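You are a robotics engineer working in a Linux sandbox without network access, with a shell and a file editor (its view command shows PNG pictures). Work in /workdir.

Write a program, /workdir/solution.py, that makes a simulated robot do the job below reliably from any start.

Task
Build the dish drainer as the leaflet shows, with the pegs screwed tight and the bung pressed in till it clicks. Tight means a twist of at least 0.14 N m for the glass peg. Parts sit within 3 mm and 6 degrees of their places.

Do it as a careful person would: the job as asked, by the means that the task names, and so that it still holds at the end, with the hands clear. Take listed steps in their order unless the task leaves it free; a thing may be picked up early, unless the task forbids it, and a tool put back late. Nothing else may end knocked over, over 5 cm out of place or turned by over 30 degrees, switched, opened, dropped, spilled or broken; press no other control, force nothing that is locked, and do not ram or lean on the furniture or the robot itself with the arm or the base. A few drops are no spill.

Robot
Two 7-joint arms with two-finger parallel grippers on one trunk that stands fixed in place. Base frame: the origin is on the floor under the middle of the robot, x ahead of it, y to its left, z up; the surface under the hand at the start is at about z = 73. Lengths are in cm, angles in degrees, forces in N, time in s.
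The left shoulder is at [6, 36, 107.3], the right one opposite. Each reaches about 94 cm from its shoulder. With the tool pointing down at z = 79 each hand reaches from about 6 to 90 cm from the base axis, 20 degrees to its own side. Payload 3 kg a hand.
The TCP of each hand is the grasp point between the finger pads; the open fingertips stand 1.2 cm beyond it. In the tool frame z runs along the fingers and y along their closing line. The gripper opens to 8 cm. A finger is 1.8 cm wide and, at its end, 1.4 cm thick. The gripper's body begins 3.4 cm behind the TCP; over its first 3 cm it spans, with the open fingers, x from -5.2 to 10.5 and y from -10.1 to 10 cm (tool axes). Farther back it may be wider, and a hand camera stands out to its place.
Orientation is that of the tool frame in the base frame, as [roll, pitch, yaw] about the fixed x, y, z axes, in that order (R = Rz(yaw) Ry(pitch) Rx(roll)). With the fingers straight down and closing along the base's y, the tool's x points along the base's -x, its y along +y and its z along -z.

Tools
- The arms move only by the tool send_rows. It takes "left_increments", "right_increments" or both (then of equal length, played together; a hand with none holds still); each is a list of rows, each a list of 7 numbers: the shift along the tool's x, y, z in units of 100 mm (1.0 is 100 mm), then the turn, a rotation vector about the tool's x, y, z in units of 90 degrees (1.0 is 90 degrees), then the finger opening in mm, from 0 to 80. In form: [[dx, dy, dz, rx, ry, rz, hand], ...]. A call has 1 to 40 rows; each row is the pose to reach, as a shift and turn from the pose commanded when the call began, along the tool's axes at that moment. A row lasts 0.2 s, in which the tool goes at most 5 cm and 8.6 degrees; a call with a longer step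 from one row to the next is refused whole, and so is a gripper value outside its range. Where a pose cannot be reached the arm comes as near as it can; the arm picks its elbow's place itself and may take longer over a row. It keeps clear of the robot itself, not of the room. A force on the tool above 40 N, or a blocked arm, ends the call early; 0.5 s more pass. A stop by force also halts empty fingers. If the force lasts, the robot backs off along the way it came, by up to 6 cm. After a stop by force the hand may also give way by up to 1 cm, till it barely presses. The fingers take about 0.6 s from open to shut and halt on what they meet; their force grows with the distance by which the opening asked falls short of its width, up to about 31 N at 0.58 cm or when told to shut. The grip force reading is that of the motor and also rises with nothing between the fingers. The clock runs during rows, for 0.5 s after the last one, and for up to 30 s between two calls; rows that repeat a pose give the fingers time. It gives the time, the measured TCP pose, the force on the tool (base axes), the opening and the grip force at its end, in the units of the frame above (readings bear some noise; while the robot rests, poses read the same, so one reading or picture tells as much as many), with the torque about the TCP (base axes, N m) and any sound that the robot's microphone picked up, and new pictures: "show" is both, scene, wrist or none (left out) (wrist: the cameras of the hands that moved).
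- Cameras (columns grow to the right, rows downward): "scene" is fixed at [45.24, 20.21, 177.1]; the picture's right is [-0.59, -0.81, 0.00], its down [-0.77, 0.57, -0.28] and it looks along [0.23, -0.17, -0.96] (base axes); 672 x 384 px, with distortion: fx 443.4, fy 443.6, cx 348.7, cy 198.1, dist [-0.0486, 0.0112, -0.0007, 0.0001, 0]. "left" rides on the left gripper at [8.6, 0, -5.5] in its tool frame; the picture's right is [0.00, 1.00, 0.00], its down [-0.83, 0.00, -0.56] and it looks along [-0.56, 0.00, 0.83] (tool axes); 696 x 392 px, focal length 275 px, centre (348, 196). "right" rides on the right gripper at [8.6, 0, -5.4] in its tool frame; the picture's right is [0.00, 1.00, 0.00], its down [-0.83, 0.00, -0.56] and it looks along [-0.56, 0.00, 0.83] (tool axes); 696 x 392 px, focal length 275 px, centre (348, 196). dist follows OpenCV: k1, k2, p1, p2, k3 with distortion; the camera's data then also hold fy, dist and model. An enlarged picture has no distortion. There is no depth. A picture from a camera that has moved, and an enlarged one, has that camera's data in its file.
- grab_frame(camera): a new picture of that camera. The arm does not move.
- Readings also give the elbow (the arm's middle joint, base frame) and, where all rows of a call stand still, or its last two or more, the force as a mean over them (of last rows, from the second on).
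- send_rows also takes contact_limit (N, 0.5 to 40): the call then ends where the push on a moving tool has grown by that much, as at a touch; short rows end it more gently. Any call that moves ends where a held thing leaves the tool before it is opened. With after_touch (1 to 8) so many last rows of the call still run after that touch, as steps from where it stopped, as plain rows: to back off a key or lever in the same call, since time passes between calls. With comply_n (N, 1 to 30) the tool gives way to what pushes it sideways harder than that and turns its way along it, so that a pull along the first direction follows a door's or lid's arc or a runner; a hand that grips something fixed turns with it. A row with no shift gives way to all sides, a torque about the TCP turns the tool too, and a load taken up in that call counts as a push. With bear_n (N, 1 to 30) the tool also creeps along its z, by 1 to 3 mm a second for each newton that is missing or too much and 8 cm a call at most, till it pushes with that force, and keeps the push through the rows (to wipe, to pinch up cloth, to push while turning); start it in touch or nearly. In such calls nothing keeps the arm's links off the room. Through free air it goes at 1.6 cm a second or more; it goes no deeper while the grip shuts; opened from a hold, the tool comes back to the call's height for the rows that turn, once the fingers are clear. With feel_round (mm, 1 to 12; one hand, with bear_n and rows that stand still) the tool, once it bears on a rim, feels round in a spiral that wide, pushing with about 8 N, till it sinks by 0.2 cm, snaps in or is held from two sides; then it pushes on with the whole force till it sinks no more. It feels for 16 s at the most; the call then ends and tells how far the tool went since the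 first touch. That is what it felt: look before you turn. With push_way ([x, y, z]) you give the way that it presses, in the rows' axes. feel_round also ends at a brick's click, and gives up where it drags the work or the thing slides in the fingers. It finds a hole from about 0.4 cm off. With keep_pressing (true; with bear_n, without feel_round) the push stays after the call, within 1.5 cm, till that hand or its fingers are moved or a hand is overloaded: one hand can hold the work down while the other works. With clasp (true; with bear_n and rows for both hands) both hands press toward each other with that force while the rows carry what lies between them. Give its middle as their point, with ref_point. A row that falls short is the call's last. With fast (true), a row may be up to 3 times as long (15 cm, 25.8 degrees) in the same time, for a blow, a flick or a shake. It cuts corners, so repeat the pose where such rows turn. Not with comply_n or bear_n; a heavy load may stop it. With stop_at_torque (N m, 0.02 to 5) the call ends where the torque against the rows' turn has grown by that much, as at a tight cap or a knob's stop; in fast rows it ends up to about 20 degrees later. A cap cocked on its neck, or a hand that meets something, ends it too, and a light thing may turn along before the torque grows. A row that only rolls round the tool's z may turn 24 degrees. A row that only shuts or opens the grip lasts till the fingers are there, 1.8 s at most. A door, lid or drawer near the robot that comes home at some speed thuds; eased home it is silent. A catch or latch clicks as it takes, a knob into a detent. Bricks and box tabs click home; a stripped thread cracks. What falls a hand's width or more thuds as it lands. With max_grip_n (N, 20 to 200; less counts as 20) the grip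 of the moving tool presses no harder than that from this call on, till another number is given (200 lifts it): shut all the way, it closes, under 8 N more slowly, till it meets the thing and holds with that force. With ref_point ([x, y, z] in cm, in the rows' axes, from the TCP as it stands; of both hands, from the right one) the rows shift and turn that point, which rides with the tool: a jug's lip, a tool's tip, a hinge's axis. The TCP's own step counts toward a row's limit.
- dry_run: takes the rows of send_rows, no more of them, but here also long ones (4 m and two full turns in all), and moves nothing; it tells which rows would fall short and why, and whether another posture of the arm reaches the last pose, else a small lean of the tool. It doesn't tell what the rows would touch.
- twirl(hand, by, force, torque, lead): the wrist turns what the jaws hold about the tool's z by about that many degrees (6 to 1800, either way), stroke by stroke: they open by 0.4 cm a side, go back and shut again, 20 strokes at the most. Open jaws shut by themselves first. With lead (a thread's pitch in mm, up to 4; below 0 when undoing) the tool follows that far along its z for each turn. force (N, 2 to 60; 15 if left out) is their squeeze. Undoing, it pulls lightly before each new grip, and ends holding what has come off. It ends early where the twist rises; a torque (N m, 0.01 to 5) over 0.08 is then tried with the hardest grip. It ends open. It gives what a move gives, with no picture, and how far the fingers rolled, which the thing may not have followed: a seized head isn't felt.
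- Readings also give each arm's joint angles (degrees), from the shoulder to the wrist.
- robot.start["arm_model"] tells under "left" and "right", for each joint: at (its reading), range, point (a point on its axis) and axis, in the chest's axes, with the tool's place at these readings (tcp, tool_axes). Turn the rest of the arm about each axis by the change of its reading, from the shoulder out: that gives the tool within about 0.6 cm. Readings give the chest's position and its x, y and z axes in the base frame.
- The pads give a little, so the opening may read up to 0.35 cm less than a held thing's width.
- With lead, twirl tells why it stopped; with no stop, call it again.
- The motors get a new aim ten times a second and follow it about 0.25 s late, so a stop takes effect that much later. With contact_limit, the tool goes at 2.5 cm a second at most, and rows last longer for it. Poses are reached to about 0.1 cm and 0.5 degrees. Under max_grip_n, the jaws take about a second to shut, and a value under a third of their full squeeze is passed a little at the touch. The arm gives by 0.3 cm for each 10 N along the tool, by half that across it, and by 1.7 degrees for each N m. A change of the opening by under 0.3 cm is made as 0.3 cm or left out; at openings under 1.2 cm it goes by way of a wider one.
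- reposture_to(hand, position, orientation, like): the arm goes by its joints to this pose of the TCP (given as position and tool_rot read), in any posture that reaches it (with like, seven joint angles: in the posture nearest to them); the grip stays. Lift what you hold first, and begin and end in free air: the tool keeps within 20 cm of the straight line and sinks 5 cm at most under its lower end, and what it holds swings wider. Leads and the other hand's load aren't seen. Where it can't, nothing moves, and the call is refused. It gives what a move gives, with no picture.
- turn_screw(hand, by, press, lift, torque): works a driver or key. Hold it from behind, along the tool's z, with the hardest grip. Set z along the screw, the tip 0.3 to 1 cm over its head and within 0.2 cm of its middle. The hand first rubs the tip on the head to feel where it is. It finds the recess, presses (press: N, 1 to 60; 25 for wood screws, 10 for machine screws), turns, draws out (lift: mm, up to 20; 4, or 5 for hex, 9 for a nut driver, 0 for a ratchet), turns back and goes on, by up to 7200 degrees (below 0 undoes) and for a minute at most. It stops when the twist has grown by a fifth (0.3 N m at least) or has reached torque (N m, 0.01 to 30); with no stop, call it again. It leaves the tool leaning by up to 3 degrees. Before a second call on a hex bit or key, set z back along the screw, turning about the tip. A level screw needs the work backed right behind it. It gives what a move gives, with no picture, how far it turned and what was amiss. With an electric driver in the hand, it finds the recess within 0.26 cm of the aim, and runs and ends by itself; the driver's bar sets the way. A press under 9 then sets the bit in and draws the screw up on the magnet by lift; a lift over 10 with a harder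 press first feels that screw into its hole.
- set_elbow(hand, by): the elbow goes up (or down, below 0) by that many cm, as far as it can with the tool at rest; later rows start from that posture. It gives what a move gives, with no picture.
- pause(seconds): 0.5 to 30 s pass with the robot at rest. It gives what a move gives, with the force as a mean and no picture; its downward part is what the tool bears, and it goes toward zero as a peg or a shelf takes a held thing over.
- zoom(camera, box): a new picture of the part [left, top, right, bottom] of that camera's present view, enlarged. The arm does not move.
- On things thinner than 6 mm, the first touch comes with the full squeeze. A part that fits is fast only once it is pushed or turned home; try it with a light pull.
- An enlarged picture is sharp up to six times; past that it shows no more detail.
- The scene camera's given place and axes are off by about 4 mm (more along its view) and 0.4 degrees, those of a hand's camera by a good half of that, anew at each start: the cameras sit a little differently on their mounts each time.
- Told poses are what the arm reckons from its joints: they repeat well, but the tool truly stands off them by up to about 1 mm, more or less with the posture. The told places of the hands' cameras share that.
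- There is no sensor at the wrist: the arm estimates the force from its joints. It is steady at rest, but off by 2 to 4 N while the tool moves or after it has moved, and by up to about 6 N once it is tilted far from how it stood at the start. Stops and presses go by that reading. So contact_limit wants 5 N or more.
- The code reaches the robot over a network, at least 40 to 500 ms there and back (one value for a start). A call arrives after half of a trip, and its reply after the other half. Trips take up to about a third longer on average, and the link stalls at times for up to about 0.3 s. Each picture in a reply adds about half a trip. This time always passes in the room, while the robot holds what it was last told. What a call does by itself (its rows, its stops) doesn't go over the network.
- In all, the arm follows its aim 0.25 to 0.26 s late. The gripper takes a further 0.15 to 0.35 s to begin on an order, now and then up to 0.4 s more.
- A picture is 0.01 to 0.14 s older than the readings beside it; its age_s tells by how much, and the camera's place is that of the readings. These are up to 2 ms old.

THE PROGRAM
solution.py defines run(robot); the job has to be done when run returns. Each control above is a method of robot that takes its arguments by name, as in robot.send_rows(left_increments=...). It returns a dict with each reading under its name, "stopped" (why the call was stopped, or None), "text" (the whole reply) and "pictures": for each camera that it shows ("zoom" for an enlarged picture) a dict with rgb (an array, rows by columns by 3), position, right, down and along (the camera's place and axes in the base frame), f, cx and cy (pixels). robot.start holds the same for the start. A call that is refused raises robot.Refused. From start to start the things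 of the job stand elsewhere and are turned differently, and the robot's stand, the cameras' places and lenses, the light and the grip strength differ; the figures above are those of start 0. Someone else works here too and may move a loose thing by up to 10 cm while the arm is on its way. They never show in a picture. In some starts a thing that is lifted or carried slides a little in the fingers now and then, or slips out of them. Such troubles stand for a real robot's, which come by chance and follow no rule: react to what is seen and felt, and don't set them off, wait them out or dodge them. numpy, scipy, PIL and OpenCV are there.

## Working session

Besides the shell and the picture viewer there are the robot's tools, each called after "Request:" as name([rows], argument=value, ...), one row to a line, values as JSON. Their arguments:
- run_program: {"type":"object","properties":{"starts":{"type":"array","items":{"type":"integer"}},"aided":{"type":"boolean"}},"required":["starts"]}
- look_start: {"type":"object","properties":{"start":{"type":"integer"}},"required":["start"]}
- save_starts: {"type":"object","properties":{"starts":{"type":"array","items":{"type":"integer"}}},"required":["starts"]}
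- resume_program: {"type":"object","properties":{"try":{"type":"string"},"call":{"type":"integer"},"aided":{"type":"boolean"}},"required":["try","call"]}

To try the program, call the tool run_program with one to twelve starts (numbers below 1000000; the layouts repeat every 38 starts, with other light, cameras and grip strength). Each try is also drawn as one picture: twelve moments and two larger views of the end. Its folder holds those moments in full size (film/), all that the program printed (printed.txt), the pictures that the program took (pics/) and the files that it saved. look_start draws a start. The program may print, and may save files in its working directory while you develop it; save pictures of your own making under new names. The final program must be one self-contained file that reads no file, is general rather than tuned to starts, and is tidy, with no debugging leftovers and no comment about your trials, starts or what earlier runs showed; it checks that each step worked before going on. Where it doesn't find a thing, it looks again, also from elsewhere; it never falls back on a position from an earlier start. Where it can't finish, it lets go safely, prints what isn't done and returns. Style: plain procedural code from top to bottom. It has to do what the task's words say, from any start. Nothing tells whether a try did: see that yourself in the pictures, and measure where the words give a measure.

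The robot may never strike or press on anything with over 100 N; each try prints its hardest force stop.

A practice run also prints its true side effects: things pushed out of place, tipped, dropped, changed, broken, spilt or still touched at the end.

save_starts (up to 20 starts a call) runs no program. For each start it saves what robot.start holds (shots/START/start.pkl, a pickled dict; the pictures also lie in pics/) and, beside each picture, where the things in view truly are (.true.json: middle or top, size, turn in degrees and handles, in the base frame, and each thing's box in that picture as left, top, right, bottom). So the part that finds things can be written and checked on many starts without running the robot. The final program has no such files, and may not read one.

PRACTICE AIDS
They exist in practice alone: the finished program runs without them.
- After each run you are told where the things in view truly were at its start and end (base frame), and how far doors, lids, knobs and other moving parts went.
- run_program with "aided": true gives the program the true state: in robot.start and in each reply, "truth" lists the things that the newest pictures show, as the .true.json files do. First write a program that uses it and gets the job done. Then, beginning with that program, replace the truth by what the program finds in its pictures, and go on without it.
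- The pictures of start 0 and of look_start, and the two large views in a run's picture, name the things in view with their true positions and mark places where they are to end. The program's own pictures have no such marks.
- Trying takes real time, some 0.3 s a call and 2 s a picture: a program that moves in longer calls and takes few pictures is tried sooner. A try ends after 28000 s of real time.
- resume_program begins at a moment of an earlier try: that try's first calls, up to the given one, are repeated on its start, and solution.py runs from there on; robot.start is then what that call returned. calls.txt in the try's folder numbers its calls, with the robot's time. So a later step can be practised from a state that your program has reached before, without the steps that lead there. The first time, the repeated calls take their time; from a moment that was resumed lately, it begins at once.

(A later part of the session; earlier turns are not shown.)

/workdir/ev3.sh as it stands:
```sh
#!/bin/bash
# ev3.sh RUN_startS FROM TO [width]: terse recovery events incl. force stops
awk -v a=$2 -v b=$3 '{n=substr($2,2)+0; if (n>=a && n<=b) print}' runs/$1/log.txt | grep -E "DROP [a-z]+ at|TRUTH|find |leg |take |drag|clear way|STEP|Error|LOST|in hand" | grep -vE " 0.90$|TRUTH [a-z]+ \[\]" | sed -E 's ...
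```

```bash
cd /workdir; python3 - <<'EOF'
import cv2, numpy as np
ims=[cv2.imread(f'runs/020_start128/d{n:04d}.jpg')[100:392,170:530] for n in (424,436)]
cv2.imwrite('/tmp/m.png',cv2.resize(np.hstack(ims),None,fx=1.3,fy=1.3))
EOF
for s in 121 139; do echo $s; grep -E "passed its limit|was blocked" runs/020_start$s/log.txt | awk '{printf "%s ",$2}'; echo; done; ./ev3.sh 020_start121 300 420 | grep -v "in hand" | head -30
```

```text
121
#341 #627 #664 #711 #724 #793 #835 #856 #867 
139
#404 #416 #453 #507 
#300 DROP hoop at 1.4 [74.4 25.2 88.9]
#302 LOST hoop None
#308 find hoop 1.2 [74.4 25.2 78.8] [0 0 1] yaw -179.5
#308 TRUTH hoop [([72.8,26.2,76.1],8.0,90)]
#315 find hoop 1.2 [74.4 25.2 78.8] [0 0 1] yaw -179.7
#315 TRUTH hoop [([72.8,26.2,76.1],8.0,90)]
#315 leg hoop L 4.9 True [74.4 25.2 83.0 0 0 0 0.2] [66.4 7.3 84.7 0 0 0 0.0]
#317 take hoop L q0.8 [74.4 25.1 74.5]
#332 STEP 8 hoop True
#332 leg hoop L 30.0 True [68.1 24.6 78.8 0.4 18.5 0 -91.5] [36 -1.3 83.3 -0.0 0 0 -90.1]
#334 take hoop L q0.9 [73.3 22.1 76.0]
#347 leg hoop R 4.9 True [41.5 3.5 82.5 0 0 0 -0.1] [66.4 10.6 84.7 0 0 0 0.0]
#350 take hoop R q0.1 [41.8 3.5 74]
#358 find hoop 0.9 [49.5 -21.0 80.7] [0 0 1] yaw 27.7
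#358 TRUTH hoop [([49.4,-21.2,80.6],-63.0,3),([38.4,1.1,75.6],-58.0,72),([47.9,-18.1,80.6],-63.0,0),
#366 find hoop 1.1 [47.8 -18.2 80.6] [0 0 1] yaw -153.4
#366 TRUTH hoop [([49.4,-21.2,80.6],-63.0,3),([38.4,1.1,75.6],-58.0,72),([47.9,-18.1,80.6],-63.0,0),
#366 leg hoop L 4.9 True [74.4 28.4 83.0 0 0 0 0.2] [66.4 10.6 84.7 0 0 0 0.0]
#369 take hoop L q0.0 [74.4 28.4 74.5]
#375 TRUTH hoop [([49.4,-21.2,80.6],-63.0,3),([38.4,1.1,75.6],-58.0,72),([47.9,-18.1,80.6],-63.0,0),
#382 TRUTH hoop [([49.4,-21.2,80.6],-63.0,3),([38.4,1.1,75.6],-58.0,72),([47.9,-18.1,80.6],-63.0,0),
#389 find hoop 0.9 [55.4 -11.6 78.4] [-0.1 0.1 0.9] yaw -63.3
#389 TRUTH hoop [([49.4,-21.2,80.6],-63.0,3),([38.4,1.1,75.6],-58.0,72),([47.9,-18.1,80.6],-63.0,0),
#396 find hoop 0.9 [46.1 -15.0 80.6] [-0.0 0.0 1] yaw -153.3
#396 TRUTH hoop [([49.4,-21.2,80.6],-63.0,3),([38.4,1.1,75.6],-58.0,72),([47.9,-18.1,80.6],-63.0,0),
#396 leg hoop L 4.7 True [46.0 -14.6 84.9 -5.1 -2.3 0 26.6] [66.4 10.6 84.7 0 0 0 0.0]
#399 take hoop L q0.8 [46.4 -15.2 76.4]
#407 find base q0.5 [74.7 -15.2 74.5 0 0 27.2]
#419 find base q0.4 [72.3 -12.2 75.7 0 0 27.2]
```

View /tmp/m.png

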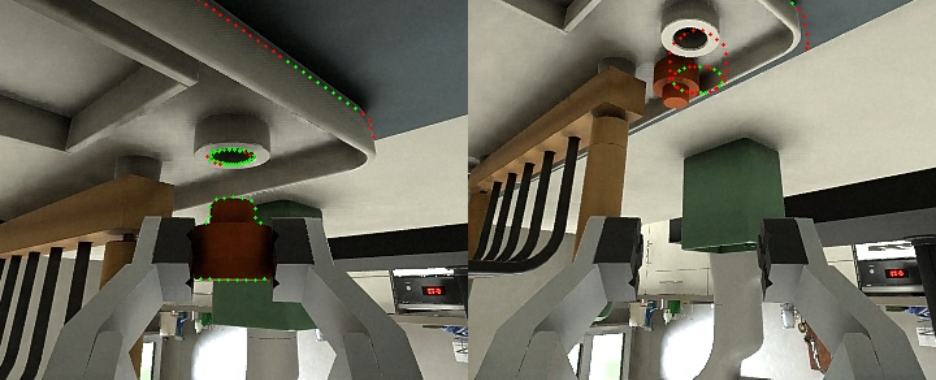

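```bash
cd /workdir; ls; wc -l src/*.py
```

```text
build.py
e1.py
e10.py
e11.py
e12.py
e13.py
e14.py
e2.py
e3.py
e4.py
e5.py
e6.py
e7.py
e8.py
e9.py
ed.py
efull.py
ev.sh
ev2.sh
ev3.sh
geo.py
lg.sh
lib0.py
lib1.py
mock.py
mont.py
pics
runs
shots
solution.py
src
start0
t1.py
t10.py
t11.py
t12.py
t13.py
t14.py
t15.py
t16.py
t17.py
t18.py
t19.py
t2.py
t20.py
t21.py
t22.py
t23.py
t24.py
t25.py
t26.py
t27.py
t28.py
t29.py
t3.py
t30.py
t31.py
t32.py
t33.py
t34.py
t35.py
t36.py
t37.py
t38.py
t39.py
t4.py
t40.py
t41.py
t42.py
t43.py
t44.py
t45.py
t46.py
t47.py
t48.py
t49.py
t5.py
t50.py
t51.py
t52.py
t53.py
t54.py
t55.py
t6.py
t7.py
t8.py
t9.py
v
   94 src/10_head.py
  131 src/15_parts.py
  261 src/20_vision.py
  134 src/30_motion.py
  115 src/35_room.py
  137 src/40_look.py
  275 src/45_find.py
  109 src/50_plan.py
  237 src/60_handle.py
  334 src/70_fit.py
   48 src/80_run.py
   18 src/90_dbg.py
    6 src/91_dev.py
 1899 total
```

```bash
cd /workdir; cat src/10_head.py src/15_parts.py src/30_motion.py src/35_room.py
```

```text
"""Builds the dish drainer: rails, pegs, hoops, bung, cutlery holder, divider.

Lengths are in cm, angles in degrees, poses are 4 x 4 matrices in the robot's base frame.
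"""
import itertools
import re

import cv2
import numpy as np
from scipy.spatial.transform import Rotation

HANDS = ("left", "right")
UP = np.array([0.0, 0.0, 1.0])
S = {}  # the robot, its last readings and what is known of the things on the table


# ---------------------------------------------------------------- poses

def turn(axis, degrees):
    T = np.eye(4)
    axis = np.eye(3)["xyz".index(axis)] if isinstance(axis, str) else axis
    T[:3, :3] = Rotation.from_rotvec(np.radians(degrees) * axis).as_matrix()
    return T


def shift(x, y, z):
    T = np.eye(4)
    T[:3, 3] = x, y, z
    return T


def inv(T):
    out = np.eye(4)
    out[:3, :3] = T[:3, :3].T
    out[:3, 3] = -T[:3, :3].T @ T[:3, 3]
    return out


def carry(T, points):
    return np.asarray(points, float) @ T[:3, :3].T + T[:3, 3]


def nudge(x):
    """The pose of a shift x[:3] and a rotation vector x[3:]."""
    T = shift(*x[:3])
    T[:3, :3] = Rotation.from_rotvec(np.radians(x[3:6])).as_matrix()
    return T


def as_six(T):
    return np.r_[T[:3, 3], Rotation.from_matrix(T[:3, :3]).as_rotvec(degrees=True)]


def unit(v):
    return v / (np.linalg.norm(v, axis=-1, keepdims=True) + 1e-12)


def angle(a, b):
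    return np.degrees(np.arccos(np.clip(unit(a) @ unit(b), -1, 1)))


def heading(v):
    return np.degrees(np.arctan2(v[1], v[0]))


def wrap(degrees):
    return (degrees + 180) % 360 - 180


DOWN = turn("y", 180)  # the tool pointing down, its camera on the robot's side


# ---------------------------------------------------------------- shapes, as convex sets of corners

def block(xs, ys, zs):
    return np.array(list(itertools.product(xs, ys, zs)), float)


def circle(radius, z, n=32):
    a = np.linspace(0, 2 * np.pi, n, endpoint=False)
    return np.c_[radius * np.cos(a), radius * np.sin(a), np.full(n, z)]


def lathe(*profile):
    return np.vstack([circle(radius, z) for radius, z in profile])


def rounded(half_x, half_y, radius, z):
    a = np.radians(np.add.outer([0, 90, 180, 270], np.linspace(0, 90, 6)))
    x = np.array([[1], [-1], [-1], [1]]) * (half_x - radius) + radius * np.cos(a)
    y = np.array([[1], [1], [-1], [-1]]) * (half_y - radius) + radius * np.sin(a)
    return np.c_[x.ravel(), y.ravel(), np.full(x.size, z)]




# ---------------------------------------------------------------- the kit
# A part's frame has z up as it is fitted, and its origin in the middle of its underside. The base's frame
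# has x toward the leaflet and y toward the hoops; its origin lies on the parts board. The board's frame is
# where the base stood at first.

BOARD_THICKNESS, TRAY_FLOOR = 1.0, 0.6
STUD_X, STUD_Y, STUD_TOP, BOSS_TOP = 5.5, (-6.8, 13.8), 4.5, 1.6
RAIL_TOP = BOSS_TOP + 2.0
HOOP_HOLES = (-6.4, -3.2, 0.0, 3.2, 6.4)
DRAIN = (-5.8, -12.2, 1.57)
FRAME = (2.82, -11.98)
BOARD = block((-14, 16), (-38, 38), (-BOARD_THICKNESS, 0))
TABLE = block((-43, 38), (-60, 60), (-BOARD_THICKNESS,))
WALL_Y = -63.0

DRAIN_RIM = (circle(0.72, DRAIN[2]) + (DRAIN[0], DRAIN[1], 0), UP, "hole")
FRAME_RIM = (rounded(4.33, 2.92, 0.01, 1.75) + (*FRAME, 0), UP, "hole")
BASE = {"pieces": [(np.vstack([rounded(9.5, 16.0, 1.38, z) for z in (0.53, 1.73)]), "white")], "rims": [DRAIN_RIM]}


def walls(x, y, half_x, half_y, thickness, top):
    xs, ys = x + np.array([-half_x, half_x]), y + np.array([-half_y, half_y])
    return ([block((a, a - np.sign(a - x) * thickness), ys, (0, top)) for a in xs]
            + [block(xs, (b, b - np.sign(b - y) * thickness), (0, top)) for b in ys])


TRAY = block((-9.5, 9.5), (-16, 16), (0, TRAY_FLOOR))
ON_BASE = (
    walls(0, 0, 9.5, 16.0, 0.5, 1.75) + walls(*FRAME, 4.65, 3.25, 0.3, 1.75)
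    + [lathe((1.3, 0), (1.3, DRAIN[2])) + (DRAIN[0], DRAIN[1], 0)]
    + [lathe((radius, 0), (radius, top)) + (x, y, 0) for x in (STUD_X, -STUD_X) for y in STUD_Y
       for radius, top in ((0.9, BOSS_TOP), (0.3, STUD_TOP))])
STANDS = [block((x - 1.0, x + 1.0), (19.5, 36.5), (0, 2.0)) for x in (2.5, 13.5)] + [
    block((-8.3, -6.3), (19.8, 25.8), (0, 2.6))]
SLOTS = {"hoop": [shift(8, 21.6 + 3.2 * k, 0.5) for k in range(5)], "divider": [shift(-7.3, 22.8, 0) @ turn("z", 90)]}
ON_BOARD = (
    STANDS + [lathe((1.3, 0), (1.3, 0.9)) + (12.8, -33.5, 0)]
    # the pins on which the pegs stand
    + [lathe((0.2, 0), (0.2, 0.6)) + (-10.5 + 5.8 * k, -33.5, 0) for k in range(4)]
    # the leaflet, which leans back, and the wall
    + [block((x, 40), (-22, 22), (0, 1.55 * (x - 17.5))) for x in np.arange(18.3, 36)]
    + [block((-70, 60), (WALL_Y - 20, WALL_Y + 1), (0, 45))])


def hoop_pieces(half=5.5, height=8.23, bend=2.0, rod=0.285):
    path = [(half, 0.0, 0.0)] + [(half - bend + bend * np.cos(a), height - bend + bend * np.sin(a), a)
                                 for a in np.radians(np.linspace(0, 90, 5))]
    path += [(-x, z, np.pi - a) for x, z, a in path[::-1]]
    ring = circle(rod, 0, 12)
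    rings = [np.c_[x + ring[:, 0] * np.cos(a), ring[:, 1], z + ring[:, 0] * np.sin(a)] for x, z, a in path]
    return [(np.vstack(rings[i:i + 2]), "dark") for i in range(len(rings) - 1)]


def rail_holes():
    top = [(circle(0.32, 2.0) + (x, 0, 0), UP, "hole") for x in HOOP_HOLES + (-10.3, 10.3)]
    return top + [(circle(0.32, 0.0) + (x, 0, 0), -UP, "hole") for x in (-10.3, 10.3)]


# rests: the turns from upright in which the part stays put; twins: how many turns about z look alike
UPRIGHT, FLIPPED = np.eye(4), turn("x", 180)
KIT = {
    "rail": {"count": 2, "twins": 2, "rests": [UPRIGHT, turn("x", 90), FLIPPED, turn("y", -90)], "rims": rail_holes(),
             "pieces": [(block((-11.5, 11.5), (-1.1, 1.1), (0, 2.0)), "wood")]},
    "peg": {"count": 4, "twins": 24, "rests": [UPRIGHT, turn("y", 90)],
            "rims": [(circle(0.8, 8.6), UP, "crease")],
            "pieces": [(lathe((0.8, 0), (0.9, 0.9), (0.9, 7.2)), "wood"),
                       (lathe((0.92, 7.2), (0.92, 8.3), (0.8, 8.6)), "mint")]},
    "hoop": {"count": 5, "twins": 2, "rests": [UPRIGHT, turn("x", 90)], "pieces": hoop_pieces()},
    "bung": {"count": 1, "twins": 24, "rests": [UPRIGHT, turn("y", 90), FLIPPED],
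             "rims": [(circle(1.04, 2.2), UP, "crease"), (circle(0.58, 0), -UP, "crease")],
             "pieces": [(lathe((0.58, 0), (0.69, 0.12), (0.69, 0.8)), "orange"),
                        (lathe((1.2, 0.8), (1.2, 2.0), (1.04, 2.2)), "orange")]},
    "holder": {"count": 1, "twins": 2, "rests": [UPRIGHT, turn("x", 90), turn("y", 90), FLIPPED],
               "rims": [(rounded(3.89, 2.54, 0.38, 8.95), UP, "hole")],
               "pieces": [(np.vstack([rounded(4.17, 2.8, 0.62, z) for z in (0, 8.95)]), "green")],
               "shell": walls(0, 0, 4.17, 2.8, 0.5, 8.95) + [block((-4, 4), (-2.6, 2.6), (0, 0.4))]},
    "divider": {"count": 1, "twins": 2, "rests": [UPRIGHT, turn("x", 90), turn("y", 90)],
                "pieces": [(block((-2.45, 2.45), (-0.2, 0.2), (0, 10.4)), "pale")]},
}

# places on a finger's pad, as x and z in the tool's frame; with TIP the fingertips go down till they touch
PAD = [(0, 0.3), (0, 0.6), (0, 0.95), (0.45, 0.6), (-0.45, 0.6), (0.45, 0.9), (-0.45, 0.9), (0.7, 1.05), (-0.7, 1.05)]
TIP = [(0, 1.1)]

# Where a part may be gripped: the point between the pads, the closing line, the part's width there, the fingers'
# opening, their widest slant about the closing line, the places on the pad that may serve, and the grip's cost.
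X, Y, Z = turn("z", 90), np.eye(4), turn("x", 90)  # closing lines, as the turns that bring the part's y onto them
HOLDS = {
    "rail": ([((s, 0, 1.2), Y, 2.2, 3.6, 38, PAD[:2], (s / 3.5) ** 2) for s in np.arange(-9, 9.1, 1.5)]
             + [((s, 0, 1.0), closing, width, width + 1.4, 180, PAD[:3], 6 + s / 2)
                for s in (0, 10) for closing, width in ((Y, 2.2), (Z, 2.0))]),
    "peg": [((0, 0, z), Y, 1.8, 3.2, 90, PAD[:3], cost) for z, cost in ((7.2, 0), (4.3, 4), (1.8, 6))],
    "hoop": ([((s, 0, 8.23), Y, 0.57, opening, 38, PAD[:1], s ** 2 / 2 + cost)
              for s in (-2, -1, 0, 1, 2) for opening, cost in ((2.0, 0), (1.3, 2))]
             + [((s, 0, 8.23), turn("x", roll), 0.57, 1.6, 30, TIP, 3 + abs(s))
                for s in (-3, -1.5, 0, 1.5, 3) for roll in range(0, 136, 15)]
             + [((s * 4.91, 0, 7.64), turn("y", -45 * s) @ X, 0.57, 1.6, 135, TIP, 7) for s in (-1, 1)]
             + [((s * 5.5, 0, z), X, 0.57, 1.6, 135, TIP, 8) for s in (-1, 1) for z in (1.2, 3.3, 5.4)]),
    "bung": [((0, 0, 1.4), Y, 2.4, 3.6, 180, PAD[:7], 0), ((0, 0, 1.4), Y, 2.4, 3.0, 135, PAD, 4),
             ((0, 0, 1.1), Z, 2.2, 3.4, 0, PAD[:3], 1)],
    "holder": ([((s, 0, 8.1), Y, 5.6, 7.2, 90, PAD[:2], abs(s) / 2) for s in (-3, -1.5, 0, 1.5, 3)]
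               + [((s, 0, 0.9), Y, 5.6, 7.2, 180, PAD[:1], 3) for s in (-3, 0, 3)]
               + [((s, y, 8.1), X, 0.3, 2.0, 53, PAD[:1], 4) for s in (-4.06, 4.06) for y in (-1.0, 1.0)]),
    "divider": ([((0, 0, 9.9), X, 4.9, 6.3, 90, PAD[:7], 0)]
                + [((s, 0, 9.8), Y, 0.4, 2.0, 53, PAD[:2], 4 + abs(s) / 2) for s in (-1.5, 0, 1.5)]
                + [((0, 0, z), X, 4.9, 6.3, 90, TIP, 3 + abs(z - 5.2) / 2) for z in (1.2, 5.2, 9.2)]),
}


def corners_of(kind):
    return np.vstack([corners for corners, _ in KIT[kind]["pieces"]])


def middle_of(kind):
    return (corners_of(kind).min(0) + corners_of(kind).max(0)) / 2


def pieces_of(part):
    return [carry(part["pose"], corners) for corners, _ in KIT[part["kind"]]["pieces"]]


def centre_of(part):
    return carry(part["pose"], middle_of(part["kind"]))


def resting(kind, rest, x, y, level):
    """The pose of a part that lies turned by `rest` on that level, with its middle over (x, y)."""
    T = rest @ shift(*-middle_of(kind))
    return shift(x, y, level - carry(T, corners_of(kind))[:, 2].min()) @ T


# ---------------------------------------------------------------- moving

UPPER_ARM, FOREARM = 32.66, 39.28
# where a hand waits: ahead of the robot, aside of the board's middle, above it
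PARK = {"left": np.array([53, 48, 29]), "right": np.array([53, -43, 29])}


def side_of(hand):
    return 1 if hand == "left" else -1


def other(hand):
    return HANDS[hand == "left"]


def reading(hand, name):
    return np.array(S["reply"][hand + "_" + name])


def tool(hand):
    T = shift(*reading(hand, "position"))
    T[:3, :3] = Rotation.from_euler("xyz", reading(hand, "tool_rot"), degrees=True).as_matrix()
    return T


def facing(position, yaw=0, lean=0):
    """A tool pose; with lean above 0 the fingers point away from the camera's side."""
    return shift(*position) @ turn("z", yaw) @ turn("y", -lean) @ DOWN


def raised(T, by):
    return shift(0, 0, by) @ T


def posture(hand, T):
    """The arm, elbow up, at tool poses T: the wrist from the shoulder, the forearm's direction, the wrist's
    bend, and its roll from the middle of its range."""
    z = T[..., :3, 2]
    flange = T[..., :3, 3] - 20.7 * z - S["shoulder"][hand]
    forearm = flange
    for _ in range(3):
        outward = unit(forearm - z * np.sum(forearm * z, -1, keepdims=True))
        wrist = flange - 8.8 * outward
        span = np.linalg.norm(wrist, axis=-1)
        dip = np.arccos(np.clip((span ** 2 + FOREARM ** 2 - UPPER_ARM ** 2) / (2 * span * FOREARM), -1, 1))
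        slope = (np.arcsin(wrist[..., 2] / span) - dip - np.radians(12.1))[..., None]
        forearm = unit(wrist * (1, 1, 0)) * np.cos(slope) + UP * np.sin(slope)
    bend = np.degrees(np.arccos(np.clip(np.sum(forearm * z, -1), -1, 1)))
    bend *= np.sign(np.sum(outward * np.cross(np.cross(forearm, UP), z), -1))
    roll = np.degrees(np.arctan2(-np.sum(outward * T[..., :3, 1], -1), -np.sum(outward * T[..., :3, 0], -1)))
    return wrist, forearm, bend, wrap(roll + 45 * side_of(hand))


def strain(hand, T):
    """What it costs the arm to hold the tool at T; infinite where it can't."""
    wrist, _, bend, roll = posture(hand, T)
    span = np.linalg.norm(wrist, axis=-1)
    sideways = np.sum(T[..., :3, 2] * np.cross(UP, unit(wrist * (1, 1, 0))), -1)
    # the elbow swings out to the side from which the tool leans
    along = (span ** 2 + UPPER_ARM ** 2 - FOREARM ** 2) / (2 * span)
    swing = np.sqrt(np.maximum(UPPER_ARM ** 2 - along ** 2, 0)) * sideways
    elbow_y = S["shoulder"][hand][1] + (along * wrist[..., 1] - swing * wrist[..., 0]) / span
    cost = (np.maximum(span - 68, 0) ** 2 / 3 + np.maximum(30 - bend, 0) / 8 + np.abs(swing) / 10
            + np.abs(roll - 45 * side_of(hand)) / 200 + np.maximum(np.abs(roll) - 125, 0) / 15)
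    fine = (span < 71.2) & (span > 28) & (bend > 12) & (np.abs(roll) < 148)
    fine &= elbow_y > S["board"][1, 3] + WALL_Y + 15
    for back in (0, 20.7):  # it keeps off the other hand's waiting place
        fine &= side_of(hand) * (T[..., 1, 3] - back * T[..., 1, 2] - S["board"][1, 3] - PARK[other(hand)][1]) > 22
    return np.where(fine, cost, np.inf)


def lean_and_yaw(hand, T):
    """Splits a tool pose into its lean, as a rotation vector, and its yaw within the wrist's range."""
    lean = unit(np.cross(-UP, T[:3, 2])) * angle(-UP, T[:3, 2])
    yaw = heading((inv(nudge(np.r_[0, 0, 0, lean])) @ T @ DOWN)[:3, 0])
    about = heading(T[:3, 3] - S["shoulder"][hand]) + posture(hand, T)[3] - 45 * side_of(hand)
    return np.r_[T[:3, 3], lean, about + wrap(yaw - about)]


def line(hand, start, end, step=4.0, swing=7.0):
    """Evenly spaced tool poses after `start`, up to `end`."""
    a, b = lean_and_yaw(hand, start), lean_and_yaw(hand, end)
    d = b - a
    n = int(max(np.linalg.norm(d[:3]) / step, (np.linalg.norm(d[3:6]) + abs(d[6])) / swing)) + 1
    return [nudge(x[:6]) @ turn("z", x[6]) @ DOWN for x in a + np.arange(1, n + 1)[:, None] * d / n]


def send(hand, poses, opening=None, **options):
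    """Plays tool poses as rows. Returns whether the call ran to its end."""
    if opening is not None:
        S["opening"][hand] = opening
    start = tool(hand)
    while poses:
        rows = [as_six(inv(start) @ T) for T in poses[:40]]
        rows = list(itertools.takewhile(lambda x: np.linalg.norm(x[3:]) < 160, rows))
        increments = [list(x / (10, 10, 10, 90, 90, 90)) + [10 * S["opening"][hand]] for x in rows]
        S["reply"] = S["robot"].send_rows(**{hand + "_increments": increments}, **options)
        S["clicks"] += "heard: snap" in S["reply"]["text"]
        start, poses = poses[len(rows) - 1], poses[len(rows):]
        told(hand, len(rows), options, start)  # dbg
        if S["reply"]["stopped"]:
            return False
    return True


def move(hand, T, opening=None, step=4.0, **options):
    return send(hand, line(hand, tool(hand), T, step), opening, **options)


def grip(hand, opening):
    send(hand, [tool(hand)], opening)
    return float(reading(hand, "width"))


def ease(hand):
    """Takes the weight off what the hand presses on."""
    if not S["reply"]["stopped"]:
        move(hand, raised(tool(hand), 0.04 * max(reading(hand, "contact_force")[2] - 2, 0)))


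def push(hand, force, depth):
    """Goes straight down, by about that depth at the most, till it meets that force."""
    move(hand, raised(tool(hand), -depth - 0.05 * force - 0.2), step=0.12, contact_limit=force)
    ease(hand)


def tuck(hand):
    """Raises an elbow that has wandered out to one side."""
    left = np.cross(UP, unit(posture(hand, tool(hand))[0] * (1, 1, 0)))
    if abs((reading(hand, "elbow") - S["shoulder"][hand]) @ left) > 4:
        S["reply"] = S["robot"].set_elbow(hand=hand, by=20)
        told(hand, 0, "set_elbow", tool(hand))  # dbg


# ---------------------------------------------------------------- keeping clear of things

CELL, MAP_CORNER = 0.2, np.float32([10, -90])
HAND_BOXES = [  # body, clamp, camera (two), its stalk, flange; in the tool's frame
    ((-3.1, 3.1), (-10.1, 10.1), (-9.9, -3.4)), ((-5.3, -3.1), (-2.6, 2.6), (-9.9, -4.6)),
    ((7.0, 9.7), (-2.0, 2.0), (-8.5, -5.0)), ((9.7, 10.6), (-2.0, 2.0), (-8.5, -5.7)),
    ((3.1, 7.0), (-1.0, 1.0), (-9.0, -6.0)), ((-5.3, 5.3), (-5.3, 5.3), (-20.0, -10.0))]


def skin(box, gap):
    """Points on the faces of a box, but for its rear one."""
    points = block(*[np.linspace(a, b, int(abs(b - a) / gap) + 2) for a, b in box])
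    return points[np.any(points == points.max(0), axis=1) | np.any((points == points.min(0))[:, :2], axis=1)]


HAND_SKIN = np.vstack([skin(box, 0.9) for box in HAND_BOXES[:-1]] + [skin(HAND_BOXES[-1], 1.8)])
JOINT_SKIN = lathe((0, -7), (2, -6.7), (4, -5.7), (5.5, -4.3), (7, 0))[::2]


def hand_points(opening):
    roots = [skin(((-1, 1), (side * (opening / 2 + a), side * (opening / 2 + b)), z), 0.7) for side in (-1, 1)
             for a, b, z in ((0.8, 2.2, (-2.0, -0.6)), (1.2, 3.0, (-3.4, -2.0)))]
    ends = [skin(((-0.9, 0.9), (side * opening / 2, side * (opening / 2 + 1.4)), (-0.6, 1.2)), 0.7) for side in (-1, 1)]
    return np.vstack([HAND_SKIN] + roots + ends)


def filling(kind):
    """Points all through a part, its corners among them."""
    chance = np.random.default_rng(0)
    points = [corners_of(kind)]
    for corners, _ in KIT[kind]["pieces"]:
        a, b = corners[chance.integers(len(corners), size=(2, 600 // len(KIT[kind]["pieces"])))]
        points.append(a + chance.random((len(a), 1)) * (b - a))
    return np.vstack(points)


def relief(pieces, grow=0):
    """A map of heights: the table, the board and the base's floor, and these convex pieces."""
    heights = np.full((600, 900), S["board"][2, 3] - BOARD_THICKNESS, np.float32)
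    pieces = [carry(S["board"], BOARD), carry(S["base"], TRAY)] + pieces
    for piece in sorted(pieces, key=lambda corners: corners[:, 2].max()):
        cells = ((piece[:, :2] - MAP_CORNER) / CELL)[:, ::-1].astype(np.float32)
        cv2.fillConvexPoly(heights, np.round(cv2.convexHull(cells)).astype(np.int32), float(piece[:, 2].max()))
    return cv2.dilate(heights, np.ones((2 * grow + 1,) * 2, np.uint8))


def standing(*without):
    """The parts whose places are known, but for these and those in a hand."""
    return [part for part in S["parts"] if part["pose"] is not None
            and not any(part is gone for gone in without + tuple(S["held"].values()))]


def silhouettes(*without):
    return [piece for part in standing(*without) for piece in pieces_of(part)]


def surroundings(*without, grow=1):
    fixed = [carry(S["base"], piece) for piece in ON_BASE] + [carry(S["board"], piece) for piece in ON_BOARD]
    loose = [carry(part["pose"], piece) for part in standing(*without)
             for piece in KIT[part["kind"]].get("shell") or [corners for corners, _ in KIT[part["kind"]]["pieces"]]]
    return relief(fixed + loose, grow)


def level_at(heights, points):
    cells = (np.float32(points[..., :2]) - MAP_CORNER) / np.float32(CELL) + np.float32(0.5)
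    return np.take(heights, cells[..., 0].astype(np.int32) * heights.shape[1] + cells[..., 1].astype(np.int32),
                   mode="clip")


def headroom(heights, points):
    return np.min(points[..., 2] - level_at(heights, points), -1)


def room(hand, T, points, heights):
    """For each tool pose of T, how far the wrist and these points of the tool's frame are above things."""
    wrist, forearm = posture(hand, T)[:2]
    arm = np.concatenate([(S["shoulder"][hand] + wrist - back * forearm)[:, None] + JOINT_SKIN for back in (0, 12)], 1)
    points = np.float32(np.c_[points, np.ones(len(points))].T)
    free = [headroom(heights, (np.float32(T[k:k + 50, :3]) @ points).transpose(0, 2, 1)) for k in range(0, len(T), 50)]
    return np.minimum(headroom(heights, arm), np.concatenate(free))


def travel(hand, target, opening=None, margin=1.5):
    """Goes to the target: up, across and down where something stands in the way."""
    tuck(hand)
    start, part = tool(hand), S["held"].get(hand)
    points = hand_points(max(S["opening"][hand], opening or 0))
    if part:
        points = np.vstack([points, carry(part["in_hand"], filling(part["kind"]))])
    way = np.array([start] + line(hand, start, target, 1.0, 4.0))
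    short = margin - room(hand, way, points, surroundings(grow=4))
    stops = [target]
    if short.max() > 0:
        level = min(np.max((way[:, 2, 3] + short)[short > 0]), S["board"][2, 3] + 32)
        stops = [raised(T, max(level - T[2, 3], 0)) for T in (start, target)] + stops
    poses = []
    for a, b in zip([start] + stops, stops):
        if not np.allclose(a, b):
            poses += line(hand, a, b, *((4.5, 8.0) if part else (7.0, 16.0)))
            poses.append(b)
    return send(hand, poses, opening, **({} if part else {"fast": True}))


def park(hand):
    place = PARK[hand] + S["board"][:3, 3] * (0, 1, 1)
    if np.linalg.norm(tool(hand)[:3, 3] - place) > 3:
        travel(hand, facing(place))


def bring_in(hand, target, opening=None):
    """Travels with one hand, once the other is out of the way."""
    park(other(hand))
    return travel(hand, target, opening)
```

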